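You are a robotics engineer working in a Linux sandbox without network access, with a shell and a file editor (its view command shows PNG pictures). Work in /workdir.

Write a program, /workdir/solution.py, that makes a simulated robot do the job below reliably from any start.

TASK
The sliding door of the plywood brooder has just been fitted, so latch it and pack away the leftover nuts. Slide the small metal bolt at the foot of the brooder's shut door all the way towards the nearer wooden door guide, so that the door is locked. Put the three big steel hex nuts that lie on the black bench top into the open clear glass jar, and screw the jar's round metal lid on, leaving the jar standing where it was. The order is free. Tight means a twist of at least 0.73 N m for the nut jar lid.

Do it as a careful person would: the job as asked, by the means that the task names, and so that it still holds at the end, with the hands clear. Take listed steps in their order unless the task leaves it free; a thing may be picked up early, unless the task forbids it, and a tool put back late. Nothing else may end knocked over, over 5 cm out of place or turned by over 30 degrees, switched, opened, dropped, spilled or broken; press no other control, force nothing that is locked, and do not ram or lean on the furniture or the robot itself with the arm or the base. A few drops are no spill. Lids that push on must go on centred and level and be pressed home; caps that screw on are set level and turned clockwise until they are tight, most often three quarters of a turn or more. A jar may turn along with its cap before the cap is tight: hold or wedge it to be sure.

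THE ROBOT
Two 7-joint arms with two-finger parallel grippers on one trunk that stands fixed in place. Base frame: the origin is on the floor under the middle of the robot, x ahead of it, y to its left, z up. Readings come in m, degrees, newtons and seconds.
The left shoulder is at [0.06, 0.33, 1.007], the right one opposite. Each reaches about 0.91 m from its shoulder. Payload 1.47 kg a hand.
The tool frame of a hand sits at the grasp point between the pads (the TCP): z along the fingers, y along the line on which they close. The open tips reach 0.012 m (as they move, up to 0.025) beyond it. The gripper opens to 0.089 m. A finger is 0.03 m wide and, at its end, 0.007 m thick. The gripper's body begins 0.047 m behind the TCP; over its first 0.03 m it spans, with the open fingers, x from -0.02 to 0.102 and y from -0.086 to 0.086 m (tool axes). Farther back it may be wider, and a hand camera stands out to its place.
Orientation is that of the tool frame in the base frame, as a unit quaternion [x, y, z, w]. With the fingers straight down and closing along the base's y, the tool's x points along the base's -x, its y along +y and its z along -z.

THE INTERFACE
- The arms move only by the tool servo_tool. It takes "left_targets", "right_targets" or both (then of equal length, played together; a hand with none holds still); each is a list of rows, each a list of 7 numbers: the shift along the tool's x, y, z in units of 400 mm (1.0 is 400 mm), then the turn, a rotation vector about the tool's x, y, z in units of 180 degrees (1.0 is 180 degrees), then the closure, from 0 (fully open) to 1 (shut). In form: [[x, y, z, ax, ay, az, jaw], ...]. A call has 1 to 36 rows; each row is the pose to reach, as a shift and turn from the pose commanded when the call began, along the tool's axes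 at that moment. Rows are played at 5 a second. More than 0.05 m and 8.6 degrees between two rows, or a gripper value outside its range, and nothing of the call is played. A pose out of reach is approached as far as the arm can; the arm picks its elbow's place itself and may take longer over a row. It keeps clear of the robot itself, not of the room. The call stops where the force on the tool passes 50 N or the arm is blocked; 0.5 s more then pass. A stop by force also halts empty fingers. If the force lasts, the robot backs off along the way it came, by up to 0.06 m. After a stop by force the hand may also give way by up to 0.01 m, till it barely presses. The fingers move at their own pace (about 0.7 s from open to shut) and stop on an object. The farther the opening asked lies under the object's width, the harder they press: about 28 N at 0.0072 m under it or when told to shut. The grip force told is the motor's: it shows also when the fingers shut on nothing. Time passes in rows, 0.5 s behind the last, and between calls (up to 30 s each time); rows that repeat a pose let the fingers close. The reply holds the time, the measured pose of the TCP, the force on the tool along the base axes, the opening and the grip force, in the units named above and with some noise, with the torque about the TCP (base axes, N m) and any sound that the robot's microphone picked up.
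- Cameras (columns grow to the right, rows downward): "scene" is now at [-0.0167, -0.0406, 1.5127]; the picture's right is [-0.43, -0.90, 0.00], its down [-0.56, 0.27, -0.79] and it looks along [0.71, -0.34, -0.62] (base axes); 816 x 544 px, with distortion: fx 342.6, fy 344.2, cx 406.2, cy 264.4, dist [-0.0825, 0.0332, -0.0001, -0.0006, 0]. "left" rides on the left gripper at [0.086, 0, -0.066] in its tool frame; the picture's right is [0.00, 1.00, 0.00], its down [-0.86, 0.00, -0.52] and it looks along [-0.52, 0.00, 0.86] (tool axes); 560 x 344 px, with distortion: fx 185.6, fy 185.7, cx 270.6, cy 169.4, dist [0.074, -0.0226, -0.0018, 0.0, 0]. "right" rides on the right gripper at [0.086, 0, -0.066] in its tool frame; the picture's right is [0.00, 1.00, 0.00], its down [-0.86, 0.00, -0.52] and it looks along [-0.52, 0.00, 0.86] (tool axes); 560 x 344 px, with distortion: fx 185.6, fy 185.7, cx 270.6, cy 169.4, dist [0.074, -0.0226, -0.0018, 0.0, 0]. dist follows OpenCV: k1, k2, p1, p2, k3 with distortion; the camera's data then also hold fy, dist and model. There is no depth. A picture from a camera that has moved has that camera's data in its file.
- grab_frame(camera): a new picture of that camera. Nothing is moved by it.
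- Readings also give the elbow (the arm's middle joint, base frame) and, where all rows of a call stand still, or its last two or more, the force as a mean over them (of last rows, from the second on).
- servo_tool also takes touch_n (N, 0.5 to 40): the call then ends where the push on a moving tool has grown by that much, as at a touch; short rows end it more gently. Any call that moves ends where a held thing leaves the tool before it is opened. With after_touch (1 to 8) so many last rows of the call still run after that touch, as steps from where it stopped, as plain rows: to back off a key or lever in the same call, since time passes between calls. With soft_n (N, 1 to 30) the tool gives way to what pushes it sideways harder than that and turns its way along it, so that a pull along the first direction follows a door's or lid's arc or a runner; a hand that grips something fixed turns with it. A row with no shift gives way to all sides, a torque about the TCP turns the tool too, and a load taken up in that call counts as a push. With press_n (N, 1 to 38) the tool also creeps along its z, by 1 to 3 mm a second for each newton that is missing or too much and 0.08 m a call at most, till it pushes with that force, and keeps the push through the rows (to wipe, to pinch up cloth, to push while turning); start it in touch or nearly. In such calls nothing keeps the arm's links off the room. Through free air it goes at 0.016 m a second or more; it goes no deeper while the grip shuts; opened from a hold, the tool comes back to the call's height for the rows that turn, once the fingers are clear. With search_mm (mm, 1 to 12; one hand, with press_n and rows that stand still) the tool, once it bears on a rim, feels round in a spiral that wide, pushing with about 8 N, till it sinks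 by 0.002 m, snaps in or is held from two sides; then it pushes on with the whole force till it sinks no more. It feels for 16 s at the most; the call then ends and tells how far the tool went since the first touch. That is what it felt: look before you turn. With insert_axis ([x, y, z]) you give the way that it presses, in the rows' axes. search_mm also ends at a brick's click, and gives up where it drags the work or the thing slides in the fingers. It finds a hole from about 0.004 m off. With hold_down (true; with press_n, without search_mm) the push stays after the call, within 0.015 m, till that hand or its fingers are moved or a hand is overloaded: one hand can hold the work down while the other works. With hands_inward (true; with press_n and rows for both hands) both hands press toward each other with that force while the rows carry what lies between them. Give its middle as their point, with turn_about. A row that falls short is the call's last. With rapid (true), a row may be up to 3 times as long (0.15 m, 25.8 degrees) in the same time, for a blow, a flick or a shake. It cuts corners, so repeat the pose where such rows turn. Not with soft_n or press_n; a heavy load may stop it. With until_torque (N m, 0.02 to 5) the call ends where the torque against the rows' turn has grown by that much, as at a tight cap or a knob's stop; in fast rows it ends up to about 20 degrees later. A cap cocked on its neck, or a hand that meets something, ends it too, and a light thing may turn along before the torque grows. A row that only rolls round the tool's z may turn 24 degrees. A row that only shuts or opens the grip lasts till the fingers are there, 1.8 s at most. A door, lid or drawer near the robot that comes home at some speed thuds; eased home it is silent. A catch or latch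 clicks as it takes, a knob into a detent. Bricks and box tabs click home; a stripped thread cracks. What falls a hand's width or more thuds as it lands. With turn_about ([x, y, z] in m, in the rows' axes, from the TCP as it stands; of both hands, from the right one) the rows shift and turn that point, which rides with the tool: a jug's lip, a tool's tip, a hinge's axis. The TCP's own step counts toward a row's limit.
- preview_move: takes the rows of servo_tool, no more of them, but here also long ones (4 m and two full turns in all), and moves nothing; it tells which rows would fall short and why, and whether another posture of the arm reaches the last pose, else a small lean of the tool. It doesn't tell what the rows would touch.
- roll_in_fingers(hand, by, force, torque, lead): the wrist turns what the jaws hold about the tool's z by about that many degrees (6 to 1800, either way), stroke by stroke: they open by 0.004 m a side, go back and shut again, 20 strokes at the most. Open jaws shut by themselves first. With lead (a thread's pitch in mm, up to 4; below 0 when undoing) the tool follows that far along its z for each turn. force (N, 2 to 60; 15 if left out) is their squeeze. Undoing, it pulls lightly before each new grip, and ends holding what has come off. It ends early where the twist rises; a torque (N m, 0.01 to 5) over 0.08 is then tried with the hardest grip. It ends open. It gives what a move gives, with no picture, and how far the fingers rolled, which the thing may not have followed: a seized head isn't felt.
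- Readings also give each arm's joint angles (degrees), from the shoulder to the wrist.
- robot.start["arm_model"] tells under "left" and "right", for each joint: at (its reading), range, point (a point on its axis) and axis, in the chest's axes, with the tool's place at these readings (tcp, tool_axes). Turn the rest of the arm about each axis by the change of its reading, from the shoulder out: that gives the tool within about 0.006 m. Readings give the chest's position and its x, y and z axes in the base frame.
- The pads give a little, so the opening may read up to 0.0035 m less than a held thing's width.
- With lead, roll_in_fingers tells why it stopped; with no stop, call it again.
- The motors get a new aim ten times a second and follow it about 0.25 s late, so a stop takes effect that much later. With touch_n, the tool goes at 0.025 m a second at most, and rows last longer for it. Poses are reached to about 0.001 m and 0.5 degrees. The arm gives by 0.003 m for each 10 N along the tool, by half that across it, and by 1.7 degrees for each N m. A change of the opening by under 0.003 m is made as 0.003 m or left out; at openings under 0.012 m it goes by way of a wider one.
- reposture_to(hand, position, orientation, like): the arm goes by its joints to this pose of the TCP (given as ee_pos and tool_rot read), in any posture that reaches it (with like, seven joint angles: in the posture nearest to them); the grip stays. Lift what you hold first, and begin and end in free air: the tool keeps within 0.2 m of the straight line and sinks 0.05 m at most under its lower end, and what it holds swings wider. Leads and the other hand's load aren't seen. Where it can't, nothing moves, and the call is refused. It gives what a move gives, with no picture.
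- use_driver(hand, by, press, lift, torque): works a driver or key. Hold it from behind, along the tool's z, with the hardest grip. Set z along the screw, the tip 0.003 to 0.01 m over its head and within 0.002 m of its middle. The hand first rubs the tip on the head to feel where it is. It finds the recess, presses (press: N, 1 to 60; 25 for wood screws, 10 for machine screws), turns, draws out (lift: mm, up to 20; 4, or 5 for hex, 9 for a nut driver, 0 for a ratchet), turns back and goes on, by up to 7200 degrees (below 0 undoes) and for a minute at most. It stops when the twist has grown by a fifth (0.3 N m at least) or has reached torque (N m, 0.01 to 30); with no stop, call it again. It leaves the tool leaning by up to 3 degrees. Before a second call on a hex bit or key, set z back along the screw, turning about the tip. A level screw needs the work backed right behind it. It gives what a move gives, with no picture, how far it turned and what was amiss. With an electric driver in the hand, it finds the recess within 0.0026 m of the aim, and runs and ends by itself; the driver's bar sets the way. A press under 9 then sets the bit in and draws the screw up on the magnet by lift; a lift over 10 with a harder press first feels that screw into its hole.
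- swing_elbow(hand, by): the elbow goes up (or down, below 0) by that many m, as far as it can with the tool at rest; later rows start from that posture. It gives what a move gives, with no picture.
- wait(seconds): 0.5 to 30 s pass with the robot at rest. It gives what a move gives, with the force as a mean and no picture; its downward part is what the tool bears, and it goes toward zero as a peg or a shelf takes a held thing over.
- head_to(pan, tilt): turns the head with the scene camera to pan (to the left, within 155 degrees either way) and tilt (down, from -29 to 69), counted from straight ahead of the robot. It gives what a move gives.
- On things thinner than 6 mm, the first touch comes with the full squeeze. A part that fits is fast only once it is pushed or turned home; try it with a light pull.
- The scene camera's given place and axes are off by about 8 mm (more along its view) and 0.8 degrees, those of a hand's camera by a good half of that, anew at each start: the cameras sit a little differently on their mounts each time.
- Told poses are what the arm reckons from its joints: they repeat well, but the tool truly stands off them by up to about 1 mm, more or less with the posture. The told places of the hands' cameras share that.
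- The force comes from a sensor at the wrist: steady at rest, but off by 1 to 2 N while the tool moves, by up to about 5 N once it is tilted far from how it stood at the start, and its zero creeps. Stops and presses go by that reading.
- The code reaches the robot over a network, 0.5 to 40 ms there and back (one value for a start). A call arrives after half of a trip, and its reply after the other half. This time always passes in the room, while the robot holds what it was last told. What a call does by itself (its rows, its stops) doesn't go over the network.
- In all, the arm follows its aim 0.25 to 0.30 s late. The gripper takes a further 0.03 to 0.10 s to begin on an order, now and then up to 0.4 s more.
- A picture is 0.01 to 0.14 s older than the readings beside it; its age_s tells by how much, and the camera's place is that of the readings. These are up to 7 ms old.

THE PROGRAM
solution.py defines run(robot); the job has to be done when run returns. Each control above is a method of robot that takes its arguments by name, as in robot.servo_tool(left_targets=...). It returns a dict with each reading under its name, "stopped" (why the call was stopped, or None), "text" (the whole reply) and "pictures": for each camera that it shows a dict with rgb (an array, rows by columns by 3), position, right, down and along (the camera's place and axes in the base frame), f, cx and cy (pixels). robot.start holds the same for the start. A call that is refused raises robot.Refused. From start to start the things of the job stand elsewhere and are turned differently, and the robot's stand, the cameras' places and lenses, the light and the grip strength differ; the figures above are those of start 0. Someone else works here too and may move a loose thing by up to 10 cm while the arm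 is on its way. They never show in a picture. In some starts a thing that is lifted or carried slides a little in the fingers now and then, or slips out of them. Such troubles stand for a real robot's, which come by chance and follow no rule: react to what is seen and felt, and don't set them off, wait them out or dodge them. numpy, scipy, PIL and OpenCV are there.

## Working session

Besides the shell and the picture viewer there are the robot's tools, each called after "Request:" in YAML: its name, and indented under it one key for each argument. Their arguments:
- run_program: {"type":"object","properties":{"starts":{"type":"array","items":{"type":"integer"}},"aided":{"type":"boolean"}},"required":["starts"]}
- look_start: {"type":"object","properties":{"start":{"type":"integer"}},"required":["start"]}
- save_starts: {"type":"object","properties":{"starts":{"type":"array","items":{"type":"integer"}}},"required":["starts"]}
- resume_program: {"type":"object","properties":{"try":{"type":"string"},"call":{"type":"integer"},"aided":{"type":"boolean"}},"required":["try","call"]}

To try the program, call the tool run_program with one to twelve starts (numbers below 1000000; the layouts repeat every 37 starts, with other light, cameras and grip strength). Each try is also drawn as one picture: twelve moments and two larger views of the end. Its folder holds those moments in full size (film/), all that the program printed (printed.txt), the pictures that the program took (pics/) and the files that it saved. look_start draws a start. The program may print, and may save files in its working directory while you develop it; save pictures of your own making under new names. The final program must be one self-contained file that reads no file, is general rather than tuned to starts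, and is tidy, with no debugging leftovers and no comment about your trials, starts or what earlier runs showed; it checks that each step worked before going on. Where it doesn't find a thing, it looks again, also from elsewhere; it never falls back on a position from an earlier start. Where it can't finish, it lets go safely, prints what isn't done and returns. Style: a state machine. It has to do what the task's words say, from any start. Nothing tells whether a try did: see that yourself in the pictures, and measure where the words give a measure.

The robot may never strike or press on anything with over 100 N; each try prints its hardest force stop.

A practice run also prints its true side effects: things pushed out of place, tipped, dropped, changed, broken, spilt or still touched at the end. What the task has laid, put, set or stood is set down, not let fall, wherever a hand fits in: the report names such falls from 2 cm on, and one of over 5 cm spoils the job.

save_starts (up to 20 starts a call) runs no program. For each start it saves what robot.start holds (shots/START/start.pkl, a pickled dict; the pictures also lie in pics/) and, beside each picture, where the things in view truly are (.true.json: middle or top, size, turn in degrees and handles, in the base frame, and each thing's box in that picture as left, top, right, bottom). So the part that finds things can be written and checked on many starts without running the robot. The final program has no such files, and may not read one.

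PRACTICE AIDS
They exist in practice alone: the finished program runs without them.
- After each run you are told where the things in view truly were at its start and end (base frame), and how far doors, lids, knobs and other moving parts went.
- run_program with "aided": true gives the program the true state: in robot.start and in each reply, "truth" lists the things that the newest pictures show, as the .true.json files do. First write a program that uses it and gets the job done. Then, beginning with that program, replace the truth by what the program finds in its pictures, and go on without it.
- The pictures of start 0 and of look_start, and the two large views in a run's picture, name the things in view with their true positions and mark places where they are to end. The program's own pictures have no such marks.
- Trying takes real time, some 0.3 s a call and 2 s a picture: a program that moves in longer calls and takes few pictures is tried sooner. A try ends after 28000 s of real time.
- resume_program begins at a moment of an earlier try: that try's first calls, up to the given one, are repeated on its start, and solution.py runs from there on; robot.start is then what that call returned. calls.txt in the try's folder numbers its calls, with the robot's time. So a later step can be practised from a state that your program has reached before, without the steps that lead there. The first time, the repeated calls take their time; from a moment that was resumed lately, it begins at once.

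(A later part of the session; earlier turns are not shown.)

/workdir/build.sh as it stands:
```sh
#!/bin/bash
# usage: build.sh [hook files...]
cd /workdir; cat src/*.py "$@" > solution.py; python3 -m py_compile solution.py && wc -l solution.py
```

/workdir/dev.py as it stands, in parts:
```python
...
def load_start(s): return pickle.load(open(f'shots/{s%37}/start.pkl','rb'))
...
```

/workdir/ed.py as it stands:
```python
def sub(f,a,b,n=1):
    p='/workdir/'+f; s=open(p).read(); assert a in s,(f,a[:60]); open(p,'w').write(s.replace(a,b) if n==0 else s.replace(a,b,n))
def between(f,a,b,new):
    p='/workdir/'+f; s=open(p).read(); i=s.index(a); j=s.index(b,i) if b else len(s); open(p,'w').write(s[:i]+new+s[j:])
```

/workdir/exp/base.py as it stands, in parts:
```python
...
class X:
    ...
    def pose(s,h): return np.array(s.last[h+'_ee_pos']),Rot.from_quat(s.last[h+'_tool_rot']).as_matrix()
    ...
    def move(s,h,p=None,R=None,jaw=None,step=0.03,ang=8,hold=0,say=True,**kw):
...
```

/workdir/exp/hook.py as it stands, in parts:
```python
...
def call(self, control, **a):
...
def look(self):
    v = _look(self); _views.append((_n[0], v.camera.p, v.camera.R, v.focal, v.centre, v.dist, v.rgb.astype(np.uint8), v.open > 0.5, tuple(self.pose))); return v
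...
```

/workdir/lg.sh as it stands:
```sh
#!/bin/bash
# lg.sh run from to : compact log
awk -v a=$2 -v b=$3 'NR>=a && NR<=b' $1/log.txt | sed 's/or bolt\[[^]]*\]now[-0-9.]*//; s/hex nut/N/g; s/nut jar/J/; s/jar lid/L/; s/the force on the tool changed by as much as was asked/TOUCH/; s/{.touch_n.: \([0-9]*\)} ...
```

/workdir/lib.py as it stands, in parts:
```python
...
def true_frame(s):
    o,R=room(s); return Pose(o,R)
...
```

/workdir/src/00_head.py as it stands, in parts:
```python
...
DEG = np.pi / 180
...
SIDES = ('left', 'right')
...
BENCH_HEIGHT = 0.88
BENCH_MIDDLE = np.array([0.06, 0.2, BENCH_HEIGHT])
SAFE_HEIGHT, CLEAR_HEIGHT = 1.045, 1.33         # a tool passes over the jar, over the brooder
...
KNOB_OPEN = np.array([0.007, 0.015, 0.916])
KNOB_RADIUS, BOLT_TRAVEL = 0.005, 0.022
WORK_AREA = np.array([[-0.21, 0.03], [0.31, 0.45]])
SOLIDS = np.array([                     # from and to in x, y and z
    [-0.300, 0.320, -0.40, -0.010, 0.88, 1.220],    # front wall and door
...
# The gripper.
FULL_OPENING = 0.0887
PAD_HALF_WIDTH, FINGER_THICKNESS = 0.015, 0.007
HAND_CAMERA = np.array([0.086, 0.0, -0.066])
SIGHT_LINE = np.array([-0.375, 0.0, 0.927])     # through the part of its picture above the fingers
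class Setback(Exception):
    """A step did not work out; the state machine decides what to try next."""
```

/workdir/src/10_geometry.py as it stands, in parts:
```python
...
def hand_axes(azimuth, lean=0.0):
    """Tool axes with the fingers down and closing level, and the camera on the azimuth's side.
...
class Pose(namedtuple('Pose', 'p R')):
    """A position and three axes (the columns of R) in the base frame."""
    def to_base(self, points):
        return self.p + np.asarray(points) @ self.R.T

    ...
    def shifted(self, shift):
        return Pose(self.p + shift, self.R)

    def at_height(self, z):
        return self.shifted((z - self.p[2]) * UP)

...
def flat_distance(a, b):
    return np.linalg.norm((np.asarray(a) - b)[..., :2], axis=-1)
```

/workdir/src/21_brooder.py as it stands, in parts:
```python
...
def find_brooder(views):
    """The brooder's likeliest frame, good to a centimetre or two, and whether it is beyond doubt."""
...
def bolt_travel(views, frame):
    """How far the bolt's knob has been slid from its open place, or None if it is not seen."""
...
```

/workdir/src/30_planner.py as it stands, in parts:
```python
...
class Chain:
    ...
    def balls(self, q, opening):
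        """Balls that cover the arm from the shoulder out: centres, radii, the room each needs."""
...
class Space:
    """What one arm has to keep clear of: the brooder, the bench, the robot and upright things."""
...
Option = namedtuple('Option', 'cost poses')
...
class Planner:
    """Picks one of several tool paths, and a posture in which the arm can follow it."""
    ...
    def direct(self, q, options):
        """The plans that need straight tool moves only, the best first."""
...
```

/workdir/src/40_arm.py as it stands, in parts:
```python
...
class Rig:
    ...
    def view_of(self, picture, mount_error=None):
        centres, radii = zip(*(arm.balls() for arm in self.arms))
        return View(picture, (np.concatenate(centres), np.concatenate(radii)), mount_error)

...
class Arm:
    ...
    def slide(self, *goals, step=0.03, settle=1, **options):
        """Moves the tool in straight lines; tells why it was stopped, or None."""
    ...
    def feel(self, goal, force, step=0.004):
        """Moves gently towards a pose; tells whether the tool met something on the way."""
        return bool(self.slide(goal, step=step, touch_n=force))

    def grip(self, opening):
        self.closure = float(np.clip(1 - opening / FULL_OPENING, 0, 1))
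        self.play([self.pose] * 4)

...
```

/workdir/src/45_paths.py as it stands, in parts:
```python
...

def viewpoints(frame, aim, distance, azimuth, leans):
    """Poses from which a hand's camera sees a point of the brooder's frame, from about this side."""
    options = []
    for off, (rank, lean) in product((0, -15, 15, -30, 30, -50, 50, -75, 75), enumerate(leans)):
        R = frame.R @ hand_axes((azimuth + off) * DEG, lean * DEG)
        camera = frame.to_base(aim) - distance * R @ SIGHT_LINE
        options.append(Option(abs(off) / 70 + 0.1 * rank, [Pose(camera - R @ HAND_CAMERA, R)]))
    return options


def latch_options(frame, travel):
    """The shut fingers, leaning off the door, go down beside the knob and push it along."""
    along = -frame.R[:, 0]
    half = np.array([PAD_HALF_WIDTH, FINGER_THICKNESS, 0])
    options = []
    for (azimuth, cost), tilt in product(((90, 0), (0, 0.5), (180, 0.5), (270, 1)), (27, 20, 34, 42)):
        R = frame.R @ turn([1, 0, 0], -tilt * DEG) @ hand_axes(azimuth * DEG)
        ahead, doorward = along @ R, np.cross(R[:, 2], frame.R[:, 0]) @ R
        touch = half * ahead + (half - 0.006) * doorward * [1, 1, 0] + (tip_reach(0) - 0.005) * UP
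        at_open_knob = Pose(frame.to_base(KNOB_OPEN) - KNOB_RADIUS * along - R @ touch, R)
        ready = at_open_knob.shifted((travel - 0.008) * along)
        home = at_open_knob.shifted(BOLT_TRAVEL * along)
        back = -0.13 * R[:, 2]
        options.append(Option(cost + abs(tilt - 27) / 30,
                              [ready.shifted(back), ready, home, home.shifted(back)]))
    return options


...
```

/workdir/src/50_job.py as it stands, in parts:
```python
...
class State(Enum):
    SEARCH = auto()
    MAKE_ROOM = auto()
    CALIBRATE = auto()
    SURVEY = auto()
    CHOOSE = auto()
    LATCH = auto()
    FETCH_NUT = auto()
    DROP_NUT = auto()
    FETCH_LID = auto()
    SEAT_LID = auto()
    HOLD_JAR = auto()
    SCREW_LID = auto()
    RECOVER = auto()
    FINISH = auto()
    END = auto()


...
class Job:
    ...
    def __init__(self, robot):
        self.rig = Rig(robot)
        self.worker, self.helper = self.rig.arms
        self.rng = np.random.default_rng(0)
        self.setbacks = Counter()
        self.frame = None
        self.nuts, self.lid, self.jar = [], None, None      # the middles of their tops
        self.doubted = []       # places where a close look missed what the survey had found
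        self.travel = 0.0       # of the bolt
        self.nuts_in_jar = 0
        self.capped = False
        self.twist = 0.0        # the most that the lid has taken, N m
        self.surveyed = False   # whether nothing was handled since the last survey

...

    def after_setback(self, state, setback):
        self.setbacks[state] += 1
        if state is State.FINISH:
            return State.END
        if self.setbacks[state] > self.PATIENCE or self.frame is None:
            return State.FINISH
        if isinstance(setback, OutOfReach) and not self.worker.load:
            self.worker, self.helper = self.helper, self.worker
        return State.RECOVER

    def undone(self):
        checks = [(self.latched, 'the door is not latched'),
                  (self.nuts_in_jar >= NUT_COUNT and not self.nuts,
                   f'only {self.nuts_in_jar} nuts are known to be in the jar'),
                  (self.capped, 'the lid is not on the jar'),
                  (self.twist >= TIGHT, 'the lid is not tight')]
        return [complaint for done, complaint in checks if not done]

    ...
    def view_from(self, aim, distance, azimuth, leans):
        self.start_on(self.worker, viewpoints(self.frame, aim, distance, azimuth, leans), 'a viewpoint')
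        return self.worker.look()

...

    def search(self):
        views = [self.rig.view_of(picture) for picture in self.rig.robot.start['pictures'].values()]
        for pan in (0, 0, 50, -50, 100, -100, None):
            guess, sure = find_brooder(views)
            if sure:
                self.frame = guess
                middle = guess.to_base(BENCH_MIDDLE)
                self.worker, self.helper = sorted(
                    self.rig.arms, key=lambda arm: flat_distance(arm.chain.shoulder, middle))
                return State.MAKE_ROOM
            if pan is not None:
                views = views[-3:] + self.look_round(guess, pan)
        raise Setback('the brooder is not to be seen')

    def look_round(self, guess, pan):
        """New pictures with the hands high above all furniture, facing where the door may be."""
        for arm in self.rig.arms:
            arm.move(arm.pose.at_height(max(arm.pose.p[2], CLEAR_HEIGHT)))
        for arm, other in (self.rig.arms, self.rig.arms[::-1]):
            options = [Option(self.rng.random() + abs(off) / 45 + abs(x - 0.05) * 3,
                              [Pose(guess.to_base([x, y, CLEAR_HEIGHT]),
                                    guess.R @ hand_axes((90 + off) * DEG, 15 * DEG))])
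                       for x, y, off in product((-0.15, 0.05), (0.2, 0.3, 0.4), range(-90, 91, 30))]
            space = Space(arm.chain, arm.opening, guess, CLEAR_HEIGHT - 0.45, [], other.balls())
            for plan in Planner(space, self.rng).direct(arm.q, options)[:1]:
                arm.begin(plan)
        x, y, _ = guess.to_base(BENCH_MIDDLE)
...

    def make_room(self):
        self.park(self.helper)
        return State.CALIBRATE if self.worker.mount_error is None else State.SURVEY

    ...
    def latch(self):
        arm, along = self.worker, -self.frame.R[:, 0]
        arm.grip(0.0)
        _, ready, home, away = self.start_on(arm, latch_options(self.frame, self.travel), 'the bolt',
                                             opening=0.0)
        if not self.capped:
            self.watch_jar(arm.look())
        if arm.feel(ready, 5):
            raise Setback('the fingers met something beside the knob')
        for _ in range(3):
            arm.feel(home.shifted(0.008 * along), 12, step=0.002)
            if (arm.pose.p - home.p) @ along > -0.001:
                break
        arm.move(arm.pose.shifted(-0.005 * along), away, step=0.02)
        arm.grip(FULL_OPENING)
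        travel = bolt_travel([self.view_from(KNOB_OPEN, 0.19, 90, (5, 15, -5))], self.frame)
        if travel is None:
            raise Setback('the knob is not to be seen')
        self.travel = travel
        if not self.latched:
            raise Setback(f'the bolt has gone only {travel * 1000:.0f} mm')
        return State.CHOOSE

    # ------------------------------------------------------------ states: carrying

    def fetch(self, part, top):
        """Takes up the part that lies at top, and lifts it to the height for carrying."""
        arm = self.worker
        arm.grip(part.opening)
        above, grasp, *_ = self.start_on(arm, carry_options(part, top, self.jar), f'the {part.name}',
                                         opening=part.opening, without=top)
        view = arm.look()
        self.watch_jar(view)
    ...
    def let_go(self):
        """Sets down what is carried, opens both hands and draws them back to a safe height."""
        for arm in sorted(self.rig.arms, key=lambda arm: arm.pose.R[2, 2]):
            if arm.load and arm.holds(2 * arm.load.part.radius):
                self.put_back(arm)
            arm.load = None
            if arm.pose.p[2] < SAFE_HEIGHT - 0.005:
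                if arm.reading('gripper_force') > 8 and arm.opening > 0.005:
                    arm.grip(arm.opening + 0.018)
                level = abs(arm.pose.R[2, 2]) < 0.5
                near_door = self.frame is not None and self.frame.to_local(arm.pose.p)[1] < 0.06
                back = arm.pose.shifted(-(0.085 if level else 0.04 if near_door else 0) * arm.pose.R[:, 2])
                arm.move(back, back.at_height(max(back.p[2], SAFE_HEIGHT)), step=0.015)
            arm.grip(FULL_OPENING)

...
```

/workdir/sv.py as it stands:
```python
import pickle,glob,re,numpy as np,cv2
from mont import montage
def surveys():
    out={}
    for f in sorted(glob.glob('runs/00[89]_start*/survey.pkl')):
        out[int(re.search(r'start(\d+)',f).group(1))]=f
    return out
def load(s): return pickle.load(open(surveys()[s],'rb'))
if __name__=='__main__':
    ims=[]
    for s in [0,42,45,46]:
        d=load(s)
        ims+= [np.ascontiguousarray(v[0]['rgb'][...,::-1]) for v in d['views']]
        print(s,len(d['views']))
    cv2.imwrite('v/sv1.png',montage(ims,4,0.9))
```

```bash
cd /workdir && cat runs/012_start14/printed.txt; ./lg.sh runs/012_start14 20 55; echo; cat runs/012_start34/printed.txt;  ./lg.sh runs/012_start34 20 55
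```

```text
LATCH: the bolt has gone only 1 mm
LATCH: the bolt has gone only 1 mm
LATCH: the bolt has gone only 2 mm
LATCH: the bolt has gone only 3 mm
LATCH: the bolt has gone only 4 mm
LATCH: the bolt has gone only 5 mm
LATCH: the bolt has gone only 6 mm
LATCH: the bolt has gone only 6 mm
LATCH: the bolt has gone only 8 mm
Not done: the door is not latched; only 0 nuts are known to be in the jar; the lid is not on the jar; the lid is not tight.
   see nut 3 .3 [-.0520 .1317 .8930].95 [.0778 .1420 .8930].89 [.1579 .1421 .8930].84
   stock nuts ['[-.0520 .1317 .8930]', '[.0778 .1420 .8930]', '[.1579 .1421 .8930]'] lid [.1378 .2318 .8930] jar [-.0018 .2315 .9830] False
== choose #9 t15 worker left
== latch #9 t15 worker left
  #10 t21 l n4  [.0443 .2232 1.1217] F [-.4 .5 -.3] Tz .00 o.0000 g22  
   plan cost 1.56 route 0 az 180 lean 27
  #11 t25 l n17  [.0352 .0839 1.0484] F [-.1 .1 -.5] Tz .00 o.0000 g23  
  #12 pic left  N[.078 .142 .886] J[-.002 .232 .931] N[.158 .142 .886] N[-.052 .132 .886] L[.138 .232 .886]
   see rim 1 .3
  #13 t33 l n34 tn5 [.0350 .0243 .9330] F [-.2 .4 -.5] Tz .00 o.0000 g22  
  #14 t36 l n20 tn12 [.0281 .0250 .9327] F [1.1 .2 -.6] Tz .03 o.0000 g22 stopped in row 11 (left hand): the force on the tool changed by as muc 
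  #15 t38 l n17 tn12 [.0279 .0251 .9328] F [1.7 .0 .0] Tz .02 o.0000 g22 stopped in row 7 (left hand): the force on the tool changed by as much 
  #16 t40 l n17 tn12 [.0276 .0253 .9328] F [1.5 .3 -.3] Tz .02 o.0000 g22 stopped in row 7 (left hand): the force on the tool changed by as much 
  #17 t42 l n9  [.0068 .0835 1.0496] F [-.1 .2 -.5] Tz .00 o.0000 g22  
  #18 t43 l n2  [.0043 .0830 1.0480] F [.1 .4 -.5] Tz -.02 o.0000 g22  
  #19 t45 l n4  [.0050 .0833 1.0479] F [-.0 .4 -.4] Tz -.02 o.0889 g0  
   plan cost 2.36 route 1 az 90 lean 15
  #20 t47 repos l n0  [-.0013 .0913 1.1455] F [-.2 -.0 -.6] Tz .00 o.0889 g0  
  #21 t49 repos l n0  [.0070 .0294 1.0254] F [.1 .2 -.5] Tz .00 o.0889 g0  
  #22 t50 l n2  [.0067 .0289 1.0270] F [-.1 .4 -.5] Tz -.01 o.0889 g0  
  #23 pic left  N[.078 .142 .886] J[-.002 .232 .931] N[.158 .142 .886] N[-.052 .132 .886] L[.138 .232 .886]
!!  the bolt has gone only 1 mm
== recover #23 t50 worker left
  #24 t51 r n4  [-.5401 .3011 1.2001] F [.1 -.1 .0] Tz .00 o.0889 g0  
  #25 t53 l n5  [.0068 .0395 1.0661] F [-.0 .4 -.4] Tz .00 o.0889 g0  
  #26 t54 l n4  [.0069 .0395 1.0659] F [-.0 .4 -.4] Tz .00 o.0889 g0  
== make_room #26 t54 worker left
   plan cost .00 route 0 az 90 lean 0
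  #27 t55 r n2  [-.5401 .3011 1.2001] F [.0 .0 .1] Tz .00 o.0889 g0  
== survey #27 t55 worker left
   plan cost .38 route 0 az 150 lean -15
  #28 t58 l n10  [.0776 .1906 1.1710] F [1.1 -.9 -.7] Tz -.01 o.0889 g0  
  #29 pic left  N[.078 .142 .886] J[-.002 .232 .931] N[.158 .142 .886] N[-.052 .132 .886] L[.138 .232 .886]
   plan cost .85 route 0 az 95 lean -15
  #30 t60 l n9  [.0628 .1704 1.0917] F [.6 -.2 -.1] Tz .03 o.0889 g0  
  #31 pic left  N[.078 .142 .886] J[-.002 .232 .931] N[.158 .142 .886] N[-.052 .132 .886] L[.138 .232 .886]

LATCH: the bolt has gone only 17 mm
FETCH_NUT: the right hand was stopped in row 9 (right hand): the held thing left the tool; the commanded pose is now the measured one
Done: door latched, nuts in the jar, lid tightened to 0.96 N m.
   see nut 3 .3 [-.0515 .1325 .8930].94 [.0784 .1421 .8930].85 [.1586 .1422 .8930].77
   stock nuts ['[-.0515 .1325 .8930]', '[.0784 .1421 .8930]', '[.1586 .1422 .8930]'] lid [.1386 .2316 .8930] jar [-.0008 .2318 .9830] False
== choose #9 t16 worker right
== latch #9 t16 worker right
  #10 t22 r n4  [.0490 .2136 1.1220] F [-.1 .0 -.2] Tz .00 o.0000 g23  
   plan cost 1.04 route 0 az 90 lean 20
  #11 t27 r n22  [.0269 .0750 1.0528] F [-.2 .2 .1] Tz .01 o.0000 g23  
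  #12 pic right  N[.080 .143 .886] J[.001 .233 .931] N[.160 .142 .886] N[-.050 .133 .886] L[.141 .232 .886]
   see rim 1 .3
  #13 t35 r n34 tn5 [.0271 .0297 .9316] F [-.1 .2 -.2] Tz .00 o.0000 g23  
  #14 t38 r n21 tn12 [.0163 .0312 .9332] F [-1.3 2.1 2.7] Tz -.05 o.0000 g23 stopped in row 11 (right hand): the force on the tool changed by as mu 
  #15 t40 r n15 tn12 [.0053 .0313 .9332] F [.1 .4 .5] Tz -.02 o.0000 g22 stopped in row 11 (right hand): the force on the tool changed by as mu 
  #16 t42 r n10 tn12 [.0038 .0313 .9333] F [-.3 .1 -.2] Tz .01 o.0000 g23 stopped in row 6 (right hand): the force on the tool changed by as muc 
  #17 t45 r n9  [-.0014 .0745 1.0533] F [-.2 .1 -.3] Tz .01 o.0000 g23  
  #18 t47 r n4  [-.0014 .0745 1.0533] F [-.2 .0 -.2] Tz .01 o.0889 g0  
   plan cost 1.23 route 0 az 90 lean 15
  #19 t48 r n3  [.0065 .0285 1.0259] F [-.4 .1 -.1] Tz .00 o.0889 g0  
  #20 pic right  N[.080 .143 .886] J[.001 .233 .931] N[.160 .142 .886] N[-.050 .133 .886] L[.141 .232 .886]
!!  the bolt has gone only 17 mm
== recover #20 t48 worker right
  #21 t49 l n4  [-.0063 .9414 1.2002] F [-.1 -.1 -.1] Tz .00 o.0889 g0  
  #22 t51 r n5  [.0069 .0395 1.0647] F [-.4 .0 -.4] Tz .01 o.0889 g0  
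  #23 t52 r n4  [.0069 .0395 1.0646] F [-.4 -.2 -.3] Tz .00 o.0889 g0  
== make_room #23 t52 worker right
   plan cost .00 route 0 az 180 lean 0
  #24 t53 l n2  [-.0063 .9414 1.2002] F [-.2 .0 .2] Tz .01 o.0889 g0  
== survey #24 t53 worker right
   plan cost .40 route 0 az 150 lean 5
  #25 t56 r n10  [-.0104 .2407 1.1606] F [.1 .3 -.3] Tz -.01 o.0889 g0  
  #26 pic right  N[.080 .143 .886] J[.001 .233 .931] N[.160 .142 .886] N[-.050 .133 .886] L[.141 .232 .886]
   plan cost .23 route 0 az 45 lean -15
  #27 t60 r n16  [.0393 .1789 1.0912] F [-.6 .3 -.1] Tz -.02 o.0889 g0  
  #28 pic right  N[.080 .143 .886] J[.001 .233 .931] N[.160 .142 .886] N[-.050 .133 .886] L[.141 .232 .886]
   plan cost .25 route 0 az 325 lean -15
  #29 t63 r n12  [.0392 .2145 1.1214] F [-.1 .2 -.2] Tz -.01 o.0889 g0  
  #30 pic right  N[.080 .143 .886] J[.001 .233 .931] N[.160 .142 .886] N[-.050 .133 .886] L[.141 .232 .886]
```

```bash
cd /workdir && cat runs/012_start5/printed.txt; ./lg.sh runs/012_start5 1 20; echo; cat runs/012_start19/printed.txt;  ./lg.sh runs/012_start19 1 48; python3 -c "
from lib import *
st=load_start(5)
for s in SIDES: print(st[s+'_ee_pos'],st[s+'_tool_rot'],st[s+'_joint angles'])
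print(true_frame(5))
import numpy as np
for s in range(37):
    F=true_frame(s); st=load_start(s); print(s,np.round(F.p[:2],2),round(np.degrees(np.arctan2(F.R[1,0],F.R[0,0]))),np.round(st['left_ee_pos'],2),np.round(st['right_ee_pos'],2),np.round(st['chest position'],2),st['head pan, tilt'])
"
```

```text
SEARCH: the left hand fell short by 0.047 m
Not done: the door is not latched; only 0 nuts are known to be in the jar; the lid is not on the jar; the lid is not tight.
== search #0 t0 worker left
  #1 t3 l n7  [.3158 -.0531 1.2832] F [.2 .1 -.2] Tz .00 o.0889 g0  
!!  the left hand fell short by .047 m
== finish #1 t3 worker left
  #2 t4 r n4  [.2984 -.3902 1.2036] F [-.2 -.2 .0] Tz .00 o.0889 g0  
  #3 t5 l n4  [.3158 -.0529 1.2829] F [.1 .2 -.2] Tz .00 o.0889 g0  

LATCH: the right arm has no clear way to a viewpoint
CALIBRATE: the left arm has no clear way to a viewpoint
LATCH: the right arm has no clear way to a viewpoint
CALIBRATE: the left arm has no clear way to a viewpoint
SURVEY: the right arm did not reach the posture asked
LATCH: the right arm has no clear way to a viewpoint
CALIBRATE: the left arm has no clear way to a viewpoint
LATCH: the right arm has no clear way to a viewpoint
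CALIBRATE: the left arm has no clear way to a viewpoint
LATCH: the right arm has no clear way to a viewpoint
CALIBRATE: the left arm has no clear way to a viewpoint
LATCH: the right arm has no clear way to a viewpoint
CALIBRATE: the left arm has no clear way to a viewpoint
LATCH: the right arm has no clear way to a viewpoint
CALIBRATE: the left arm has no clear way to a viewpoint
LATCH: the right arm has no clear way to a viewpoint
CALIBRATE: the left arm has no clear way to a viewpoint
LATCH: the right arm has no clear way to a viewpoint
Not done: the door is not latched; only 0 nuts are known to be in the jar; the lid is not on the jar; the lid is not tight.
== search #0 t0 worker left
== make_room #0 t0 worker right
   plan cost 1.05 route 0 az 135 lean 0
  #1 t5 l n15  [-.0110 .8989 1.2000] F [-.1 .2 -.3] Tz .00 o.0889 g0  
== calibrate #1 t5 worker right
   plan cost 1.92 route 3 az 105 lean 30
  #2 t8 repos r n0  [-.2379 .1107 1.5078] F [-.6 -.8 -.1] Tz .08 o.0889 g0  
  #3 t11 repos r n0  [-.0913 .0875 1.2772] F [-.6 -.4 .2] Tz .03 o.0889 g0  
  #4 t12 repos r n0  [-.0140 .1633 1.0735] F [-.6 -.1 .5] Tz .04 o.0889 g0  
  #5 t15 repos r n0  [.0122 .1014 1.0919] F [-.6 -.8 -.2] Tz .06 o.0889 g0  
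  #6 t16 r n2  [.0132 .1019 1.0918] F [-.5 -.8 -.1] Tz .05 o.0889 g0  
  #7 pic right  N[.074 .143 .886] J[-.006 .233 .931] N[.153 .143 .886] N[-.056 .154 .886] L[.134 .232 .886]
   plan cost 1.17 route 0 az 140 lean 5
  #8 t18 r n7  [-.0024 .2524 1.1606] F [.1 -.4 -.1] Tz .01 o.0889 g0  
  #9 pic right  N[.074 .143 .886] J[-.006 .233 .931] N[.153 .143 .886] N[-.056 .154 .886] L[.134 .232 .886]
   plan cost 1.23 route 1 az 20 lean -15
  #10 t20 repos r n0  [.0345 .2644 1.1296] F [-.3 -.6 -.1] Tz .03 o.0889 g0  
  #11 t22 repos r n0  [.0324 .1896 1.0917] F [.2 -1.1 -1.0] Tz .05 o.0889 g0  
  #12 t23 r n2  [.0324 .1898 1.0917] F [.1 -1.1 -1.0] Tz .05 o.0889 g0  
  #13 pic right  N[.074 .143 .886] J[-.006 .233 .931] N[.153 .143 .886] N[-.056 .154 .886] L[.134 .232 .886]
   plan cost .22 route 0 az 300 lean -15
  #14 t26 r n12  [.0471 .2225 1.1209] F [-.1 -.6 -.4] Tz .01 o.0889 g0  
  #15 pic right  N[.074 .143 .886] J[-.006 .233 .931] N[.153 .143 .886] N[-.056 .154 .886] L[.134 .232 .886]
   see lid 3 .3 [.1372 .2324 .8930].87
   see rim 3 .3 [-.0025 .2314 .9830].82
   see nut 3 .3 [-.0524 .1521 .8930].93 [.0773 .1422 .8930].84 [.1575 .1425 .8930].81
   stock nuts ['[-.0524 .1521 .8930]', '[.0773 .1422 .8930]', '[.1575 .1425 .8930]'] lid [.1372 .2324 .8930] jar [-.0025 .2314 .9830] False
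== choose #15 t26 worker right
== latch #15 t26 worker right
  #16 t32 r n4  [.0501 .2216 1.1210] F [-.3 -.7 -.1] Tz .02 o.0000 g23  
   plan cost 1.47 route 0 az 360 lean 0
  #17 t35 r n10  [.0344 .0838 1.0494] F [-.5 -.1 .5] Tz .04 o.0000 g23  
  #18 pic right  N[.077 .142 .886] J[-.003 .231 .931] N[.157 .142 .886] N[-.053 .151 .886] L[.137 .231 .886]
   see rim 1 .3
  #19 t43 r n34 tn5 [.0353 .0247 .9328] F [-.6 -.1 .5] Tz .04 o.0000 g23  
  #20 t45 r n21 tn12 [.0268 .0252 .9336] F [-.5 -.1 .6] Tz .05 o.0000 g22 stopped in row 9 (right hand): the force on the tool changed by as muc 
  #21 t46 r n16 tn12 [.0260 .0258 .9332] F [-.4 -.1 .6] Tz .03 o.0000 g23 stopped in row 4 (right hand): the force on the tool changed by as muc 
  #22 t48 r n16 tn12 [.0253 .0242 .9333] F [-.2 -.2 .4] Tz .03 o.0000 g22 stopped in row 4 (right hand): the force on the tool changed by as muc 
  #23 t50 r n9  [.0056 .0845 1.0485] F [-.4 -.1 .6] Tz .02 o.0000 g22  
  #24 t52 r n4  [.0055 .0845 1.0484] F [-.5 -.2 .5] Tz .02 o.0889 g0  
   plan None
!!  the right arm has no clear way to a viewpoint
== recover #24 t52 worker left
  #25 t54 l n4  [-.0148 .8966 1.2000] F [.1 -.1 -.2] Tz .00 o.0889 g0  
  #26 t55 r n4  [.0055 .0845 1.0484] F [-.5 -.1 .4] Tz .02 o.0889 g0  
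== make_room #26 t55 worker left
   plan cost 1.81 route 0 az 0 lean 0
  #27 t60 r n22  [-.3687 .5426 1.1993] F [.1 -.1 .1] Tz .01 o.0889 g0  
[0.3163, -0.0527, 1.1742] [-0.002, 1.0, -0.001, 0.0] [52.3, 0.5, 3.9, 82.0, 0.0, 97.4, -123.6]
[0.2985, -0.39, 1.2036] [0.001, 1.0, 0.0, 0.001] [-57.5, -42.0, 20.5, 108.5, 14.7, 110.8, 143.5]
Pose(p=array([ 0.392, -0.572,  0.   ]), R=array([[1., 0., 0.],
       [0., 1., 0.],
       [0., 0., 1.]]))
0 [ 0.66 -0.26] 45 [0.32 0.03 1.17] [ 0.32 -0.22  1.24] [-0.    0.    1.01] [-25.5, 38.1]
1 [ 0.67 -0.14] 45 [0.3  0.11 1.26] [ 0.35 -0.18  1.24] [-0.   -0.    1.01] [-1.9, 47.6]
2 [ 0.69 -0.12] 45 [0.3  0.11 1.29] [ 0.29 -0.13  1.3 ] [-0.   -0.    1.01] [12.8, 39.5]
3 [ 0.63 -0.25] 45 [0.38 0.08 1.2 ] [ 0.3  -0.25  1.25] [ 0.   -0.    1.01] [-11.6, 38.5]
4 [ 0.34 -0.62] 0 [ 0.32 -0.05  1.17] [ 0.34 -0.37  1.21] [0.   0.   1.01] [-35.7, 54.8]
5 [ 0.39 -0.57] 0 [ 0.32 -0.05  1.17] [ 0.3  -0.39  1.2 ] [0.   0.   1.01] [-22.4, 57.5]
6 [ 0.74 -0.14] 45 [0.35 0.18 1.2 ] [ 0.35 -0.17  1.22] [-0.    0.    1.01] [-13.1, 50.9]
7 [ 0.72 -0.32] 45 [0.32 0.03 1.17] [ 0.32 -0.23  1.26] [ 0.   -0.    1.01] [-17.4, 35.3]
8 [ 0.47 -0.62] 0 [ 0.32 -0.06  1.17] [ 0.33 -0.47  1.2 ] [-0.    0.    1.01] [-56.7, 40.9]
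9 [ 0.77 -0.22] 45 [0.3  0.11 1.3 ] [ 0.33 -0.21  1.29] [ 0.   -0.    1.01] [-5.9, 39.3]
10 [ 0.64 -0.17] 45 [0.3  0.12 1.27] [ 0.29 -0.13  1.3 ] [-0.   -0.    1.01] [9.6, 37.7]
11 [ 0.68 -0.2 ] 45 [0.38 0.1  1.2 ] [ 0.33 -0.21  1.27] [0.   0.   1.01] [-26.2, 46.3]
12 [ 0.77 -0.3 ] 45 [0.31 0.07 1.28] [ 0.28 -0.66  1.21] [-0.    0.    1.01] [4.1, 43.8]
13 [ 0.56 -0.25] 45 [0.32 0.03 1.17] [ 0.33 -0.21  1.26] [ 0.   -0.    1.01] [-15.6, 41.5]
14 [0.62 0.34] 90 [0.26 0.38 1.22] [0.32 0.03 1.17] [ 0.   -0.    1.01] [30.0, 39.2]
15 [ 0.7  -0.11] 45 [0.35 0.17 1.21] [ 0.36 -0.15  1.23] [0.   0.   1.01] [-2.5, 38.7]
16 [ 0.67 -0.2 ] 45 [0.3  0.12 1.27] [ 0.29 -0.14  1.3 ] [-0.    0.    1.01] [7.8, 46.3]
17 [ 0.74 -0.27] 45 [0.39 0.06 1.25] [ 0.34 -0.19  1.23] [0.   0.   1.01] [-7.2, 44.9]
18 [ 0.7  -0.18] 45 [0.36 0.16 1.22] [ 0.33 -0.21  1.27] [0.   0.   1.01] [-19.2, 37.6]
19 [ 0.79 -0.32] 45 [0.46 0.02 1.24] [ 0.27 -0.67  1.22] [0.   0.   1.01] [-9.2, 44.2]
20 [ 0.67 -0.2 ] 45 [0.31 0.1  1.28] [ 0.34 -0.2   1.24] [-0.    0.    1.01] [13.2, 36.7]
21 [ 0.58 -0.11] 45 [0.35 0.17 1.25] [ 0.29 -0.14  1.28] [ 0.   -0.    1.01] [11.8, 50.4]
22 [ 0.73 -0.12] 45 [0.3  0.11 1.3 ] [ 0.36 -0.6   1.21] [-0.    0.    1.01] [-17.3, 36.3]
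23 [ 0.74 -0.12] 45 [0.35 0.18 1.23] [ 0.37 -0.13  1.22] [-0.   -0.    1.01] [-4.0, 50.3]
24 [ 0.68 -0.28] 45 [0.32 0.03 1.17] [ 0.32 -0.22  1.25] [-0.   -0.    1.01] [1.2, 54.6]
25 [ 0.66 -0.22] 45 [0.37 0.13 1.22] [ 0.33 -0.22  1.22] [-0.   -0.    1.01] [-16.1, 40.7]
26 [ 0.77 -0.23] 45 [0.31 0.07 1.23] [ 0.26 -0.18  1.3 ] [ 0.   -0.    1.01] [2.8, 38.0]
27 [ 0.63 -0.25] 45 [0.32 0.06 1.23] [ 0.32 -0.23  1.2 ] [-0.    0.    1.01] [-18.6, 55.3]
28 [ 0.67 -0.2 ] 45 [0.37 0.12 1.21] [ 0.34 -0.2   1.2 ] [-0.    0.    1.01] [-15.2, 34.2]
29 [ 0.71 -0.17] 45 [0.38 0.09 1.21] [ 0.28 -0.15  1.3 ] [-0.   -0.    1.01] [-15.9, 40.3]
30 [ 0.72 -0.33] 45 [0.32 0.04 1.17] [ 0.29 -0.26  1.22] [-0.   -0.    1.01] [-31.5, 45.0]
31 [ 0.75 -0.13] 45 [0.3  0.11 1.3 ] [ 0.3  -0.11  1.29] [0.   0.   1.01] [-14.8, 34.7]
32 [ 0.68 -0.2 ] 45 [0.31 0.07 1.27] [ 0.36 -0.16  1.22] [-0.    0.    1.01] [-10.9, 40.3]
33 [ 0.68 -0.22] 45 [0.37 0.13 1.25] [ 0.34 -0.2   1.28] [ 0.   -0.    1.01] [-24.6, 49.5]
34 [ 0.33 -0.74] 0 [ 0.39 -0.    1.17] [ 0.27 -0.29  1.21] [-0.    0.    1.01] [-64.4, 50.2]
35 [ 0.67 -0.21] 45 [0.31 0.08 1.24] [ 0.35 -0.17  1.22] [-0.   -0.    1.01] [1.3, 37.4]
36 [ 0.67 -0.21] 45 [0.31 0.07 1.26] [ 0.35 -0.18  1.26] [0.   0.   1.01] [10.1, 38.1]
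```

```bash
cd /workdir && cat > e1.py <<'EOF'
from ed import *
J='src/50_job.py'
sub(J,"    SEARCH = auto()\n","    SEARCH = auto()\n    LOOK_ROUND = auto()\n")
sub(J,"""        self.frame = None
""","""        self.views = [self.rig.view_of(picture) for picture in robot.start['pictures'].values()]
        self.guess = self.frame = None                      # the brooder's frame
""")
between(J,"    def after_setback","    def undone",'''    def after_setback(self, state, setback):
        self.setbacks[state] += 1
        if state is State.FINISH:
            return State.END
        if self.setbacks[state] > self.PATIENCE:
            return State.FINISH
        if self.frame is None:
            return State.LOOK_ROUND
        if isinstance(setback, OutOfReach) and not self.worker.load:
            self.worker, self.helper = self.helper, self.worker
        return State.RECOVER

''')
between(J,"    def search(self)","    def make_room",'''    def search(self):
        self.guess, sure = find_brooder(self.views)
        if not sure:
            raise Setback('the brooder is not clearly seen')
        self.frame = self.guess
        middle = self.frame.to_base(BENCH_MIDDLE)
        self.worker, self.helper = sorted(
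            self.rig.arms, key=lambda arm: flat_distance(arm.chain.shoulder, middle))
        return State.MAKE_ROOM

    def look_round(self):
        """Takes new pictures with the hands high above all furniture, facing where the door may be."""
        for arm, other in (self.rig.arms, self.rig.arms[::-1]):
            arm.slide(arm.pose.at_height(max(arm.pose.p[2], CLEAR_HEIGHT)))
            if arm.pose.p[2] > CLEAR_HEIGHT - 0.055:
                space = Space(arm.chain, arm.opening, self.guess, BENCH_HEIGHT, [], other.balls())
                options = lookout_options(self.guess, self.rng)
                for plan in Planner(space, self.rng).direct(arm.q, options)[:1]:
                    arm.slide(plan.poses[0])
        x, y, _ = self.guess.to_base(BENCH_MIDDLE)
        pan = np.arctan2(y, x) / DEG + (0, 0, 0, 50, -50, 100, -100)[self.setbacks[State.SEARCH] % 7]
        self.rig.call('head_to', pan=float(np.clip(pan, -120, 120)), tilt=42.0)
        self.views = self.views[-3:] + [self.rig.look(camera) for camera in ('scene', *SIDES)]
        return State.SEARCH

''')
between(J,"        for _ in range(3):\n            arm.feel(home","        if travel is None",'''        self.push_home(home, along)
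        arm.move(arm.pose.shifted(-0.005 * along), away, step=0.02)
        arm.grip(FULL_OPENING)
        travel = bolt_travel([self.view_from(KNOB_OPEN, 0.2, 90, (15, 5, 25, 35))], self.frame)
''')
sub(J,'''    # ------------------------------------------------------------ states: carrying
''','''    def push_home(self, home, along):
        """Pushes the knob, harder each time, until it is at its stop and goes no farther."""
        arm = self.worker
        for force in BOLT_FORCES:
            before = arm.pose.p
            arm.feel(home.shifted((0.005 + GIVE * force) * along), force, step=0.0015)
            if (arm.pose.p - home.p) @ along > -0.002 and (arm.pose.p - before) @ along < 0.0006:
                break

    # ------------------------------------------------------------ states: carrying
''')
sub(J,"arm.move(back, back.at_height(max(back.p[2], SAFE_HEIGHT)), step=0.015)","arm.slide(back, back.at_height(max(back.p[2], SAFE_HEIGHT)), step=0.015)")
H='src/00_head.py'
sub(H,"KNOB_RADIUS, BOLT_TRAVEL = 0.005, 0.022\n","KNOB_RADIUS, BOLT_TRAVEL = 0.005, 0.022\nBOLT_FORCES = (10, 18, 26, 34, 40, 40)          # N, tried in turn on a stiff bolt\n")
sub(H,"FULL_OPENING = 0.0887\n","FULL_OPENING = 0.0887\nGIVE = 0.00015                                  # of the arm across the tool, m per N\n")
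P='src/45_paths.py'
between(P,"def viewpoints","def latch_options",'''def lookout_options(frame, rng):
    """Poses high in front of where the door may be, in no fixed order."""
    return [Option(rng.random() + abs(off) / 45 + 3 * abs(x - 0.05),
                   [Pose(frame.to_base([x, y, CLEAR_HEIGHT]),
                         frame.R @ hand_axes((90 + off) * DEG, 15 * DEG))])
            for x, y, off in product((-0.15, 0.05), (0.2, 0.3, 0.4), range(-90, 91, 30))]


def viewpoints(frame, aim, distance, azimuth, leans):
    """Poses from which a hand's camera sees a point of the brooder's frame, from about this side."""
    options = []
    for off, (rank, lean), stretch in product((0, -15, 15, -30, 30, -50, 50, -75, 75),
                                              enumerate(leans), (1.0, 0.88, 1.15, 1.35)):
        R = frame.R @ hand_axes((azimuth + off) * DEG, lean * DEG)
        camera = frame.to_base(aim) - stretch * distance * R @ SIGHT_LINE
        options.append(Option(abs(off) / 70 + 0.1 * rank + 3 * abs(stretch - 1),
                              [Pose(camera - R @ HAND_CAMERA, R)]))
    return options


''')
EOF
python3 e1.py && ./build.sh exp/hook.py
```

```text
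1473 solution.py
```

Request:
run_program:
  starts: [5,9,14,19]
  aided: true

```text
start 5: the program ran to its end; ended at 298 s after 156 calls; force stops 0; side effects: none; picture: runs/013_start5/film.png
truly, at the start (base frame, m): brooder door bolt middle [0.392, -0.572, 0.916], slid to 0.022 (shut 0.0, open 0.022); m-sixteen hex nut middle [0.47, -0.43, 0.886], turned -180.0 degrees; nut jar middle [0.39, -0.34, 0.931], turned 180.0 degrees; m-sixteen hex nut middle [0.55, -0.43, 0.886], turned -180.0 degrees; m-sixteen hex nut middle [0.34, -0.44, 0.886], turned -180.0 degrees; brooder door middle [0.461, -0.592, 1.038], slid to -0.0 (shut 0.0, open 0.25); nut jar lid middle [0.53, -0.34, 0.886], turned -180.0 degrees; wire mesh cover middle [0.447, -0.805, 1.201], turned 180.0 degrees
truly, at the end (base frame, m): brooder door bolt middle [0.37, -0.572, 0.916], slid to -0.0 (shut 0.0, open 0.022); m-sixteen hex nut middle [0.399, -0.341, 0.903], turned 172.0 degrees; nut jar middle [0.391, -0.338, 0.931], turned 173.0 degrees; m-sixteen hex nut middle [0.377, -0.344, 0.89], turned 173.0 degrees; m-sixteen hex nut middle [0.406, -0.334, 0.89], turned 93.0 degrees; nut jar lid middle [0.391, -0.338, 0.981], turned -82.0 degrees; brooder door middle [0.461, -0.592, 1.038], slid to -0.0 (shut 0.0, open 0.25); vice jaw middle [0.558, -0.229, 0.821], slid to 0.096 (shut 0.0, open 0.1); vice handle middle [0.558, -0.206, 0.747], turned to 4320.0 degrees (shut 0.0, open 4500.0)
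truly, parts that move: brooder door bolt slides from 0 (shut) to 22 (open) mm: 22 at the start, -0 to 22 on the way, -0 at the end; brooder door slides from 0 (shut) to 250 (open) mm: -0 at the start, -0 to 1.8 on the way, -0 at the end; vice jaw slides from 0 (shut) to 100 (open) mm: 96 at the start, 96 to 96 on the way, 96 at the end; vice handle turns from 0 (shut) to 4500 (open) degrees: 4320 at the start, 4320 to 4320 on the way, 4320 at the end
SEARCH: the brooder is not clearly seen
Done: door latched, nuts in the jar, lid tightened to 0.78 N m.

start 9: the program ran to its end; ended at 298 s after 145 calls; force stops 0; side effects: none; picture: runs/013_start9/film.png
truly, at the start (base frame, m): brooder door bolt middle [0.766, -0.225, 0.916], slid to 0.022 (shut 0.0, open 0.022); m-sixteen hex nut middle [0.721, -0.07, 0.886], turned -135.0 degrees; nut jar middle [0.6, -0.063, 0.931], turned -135.0 degrees; m-sixteen hex nut middle [0.777, -0.013, 0.886], turned -135.0 degrees; m-sixteen hex nut middle [0.636, -0.169, 0.886], turned -135.0 degrees
truly, at the end (base frame, m): brooder door bolt middle [0.75, -0.241, 0.916], slid to -0.0 (shut 0.0, open 0.022); m-sixteen hex nut middle [0.585, -0.055, 0.897], turned -132.0 degrees; nut jar middle [0.599, -0.063, 0.931], turned -136.0 degrees; m-sixteen hex nut middle [0.613, -0.047, 0.899], turned 66.0 degrees; m-sixteen hex nut middle [0.604, -0.074, 0.89], turned -163.0 degrees; nut jar lid middle [0.599, -0.063, 0.981], turned -29.0 degrees; brooder door middle [0.829, -0.191, 1.038], slid to -0.0 (shut 0.0, open 0.25); vice jaw middle [0.663, 0.197, 0.821], slid to 0.096 (shut 0.0, open 0.1); vice handle middle [0.646, 0.214, 0.747], turned to 4320.0 degrees (shut 0.0, open 4500.0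)
truly, parts that move: brooder door bolt slides from 0 (shut) to 22 (open) mm: 22 at the start, -0 to 22 on the way, -0 at the end; brooder door slides from 0 (shut) to 250 (open) mm: -0 at the start, -0 to -0 on the way, -0 at the end; vice jaw slides from 0 (shut) to 100 (open) mm: 96 at the start, 96 to 96 on the way, 96 at the end; vice handle turns from 0 (shut) to 4500 (open) degrees: 4320 at the start, 4320 to 4320 on the way, 4320 at the end
Done: door latched, nuts in the jar, lid tightened to 0.83 N m.

start 14: the program ran to its end; ended at 382 s after 182 calls; force stops 0; side effects: none; picture: runs/013_start14/film.png
truly, at the start (base frame, m): brooder door bolt middle [0.622, 0.34, 0.916], slid to 0.022 (shut 0.0, open 0.022); m-sixteen hex nut middle [0.48, 0.418, 0.886], turned -90.0 degrees; nut jar middle [0.39, 0.338, 0.931], turned -90.0 degrees; m-sixteen hex nut middle [0.48, 0.498, 0.886], turned -90.0 degrees; m-sixteen hex nut middle [0.49, 0.288, 0.886], turned -90.0 degrees; nut jar lid middle [0.39, 0.478, 0.886], turned -90.0 degrees; brooder door middle [0.642, 0.409, 1.038], slid to -0.0 (shut 0.0, open 0.25)
truly, at the end (base frame, m): brooder door bolt middle [0.622, 0.318, 0.916], slid to -0.0 (shut 0.0, open 0.022); m-sixteen hex nut middle [0.413, 0.338, 0.899], turned -93.0 degrees; nut jar middle [0.392, 0.339, 0.931], turned -92.0 degrees; m-sixteen hex nut middle [0.378, 0.339, 0.903], turned -43.0 degrees; m-sixteen hex nut middle [0.377, 0.338, 0.89], turned -91.0 degrees; nut jar lid middle [0.392, 0.339, 0.981], turned 11.0 degrees; brooder door middle [0.642, 0.409, 1.038], slid to -0.0 (shut 0.0, open 0.25); vice jaw middle [0.279, 0.608, 0.821], slid to 0.096 (shut 0.0, open 0.1)
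truly, parts that move: brooder door bolt slides from 0 (shut) to 22 (open) mm: 22 at the start, -0 to 22 on the way, -0 at the end; brooder door slides from 0 (shut) to 250 (open) mm: -0 at the start, -0 to -0 on the way, -0 at the end; vice jaw slides from 0 (shut) to 100 (open) mm: 96 at the start, 96 to 96 on the way, 96 at the end; vice handle turns from 0 (shut) to 4500 (open) degrees: 4320 at the start, 4320 to 4320 on the way, 4320 at the end
LATCH: the left hand fell short by 0.025 m
HOLD_JAR: the jar is not seen where it was
Done: door latched, nuts in the jar, lid tightened to 0.97 N m.

start 19: the program ran to its end; ended at 294 s after 142 calls; force stops 0; side effects: none; picture: runs/013_start19/film.png
truly, at the start (base frame, m): brooder door bolt middle [0.794, -0.324, 0.916], slid to 0.022 (shut 0.0, open 0.022); m-sixteen hex nut middle [0.749, -0.169, 0.886], turned -135.0 degrees; nut jar middle [0.629, -0.162, 0.931], turned -135.0 degrees; m-sixteen hex nut middle [0.805, -0.112, 0.886], turned -135.0 degrees; m-sixteen hex nut middle [0.65, -0.254, 0.886], turned -135.0 degrees; nut jar lid middle [0.728, -0.063, 0.886], turned -135.0 degrees
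truly, at the end (base frame, m): brooder door bolt middle [0.779, -0.34, 0.916], slid to -0.0 (shut 0.0, open 0.022); m-sixteen hex nut middle [0.62, -0.147, 0.89], turned 173.0 degrees; nut jar middle [0.63, -0.161, 0.931], turned -136.0 degrees; m-sixteen hex nut middle [0.631, -0.155, 0.903], turned -139.0 degrees; m-sixteen hex nut middle [0.634, -0.175, 0.89], turned 112.0 degrees; nut jar lid middle [0.63, -0.161, 0.981], turned -62.0 degrees; brooder door middle [0.857, -0.29, 1.038], slid to -0.0 (shut 0.0, open 0.25); vice jaw middle [0.627, 0.162, 0.821], slid to 0.096 (shut 0.0, open 0.1)
truly, parts that move: brooder door bolt slides from 0 (shut) to 22 (open) mm: 22 at the start, -0 to 22 on the way, -0 at the end; brooder door slides from 0 (shut) to 250 (open) mm: -0 at the start, -0 to -0 on the way, -0 at the end; vice jaw slides from 0 (shut) to 100 (open) mm: 96 at the start, 96 to 96 on the way, 96 at the end; vice handle turns from 0 (shut) to 4500 (open) degrees: 4320 at the start, 4320 to 4320 on the way, 4320 at the end
Done: door latched, nuts in the jar, lid tightened to 0.96 N m.
```

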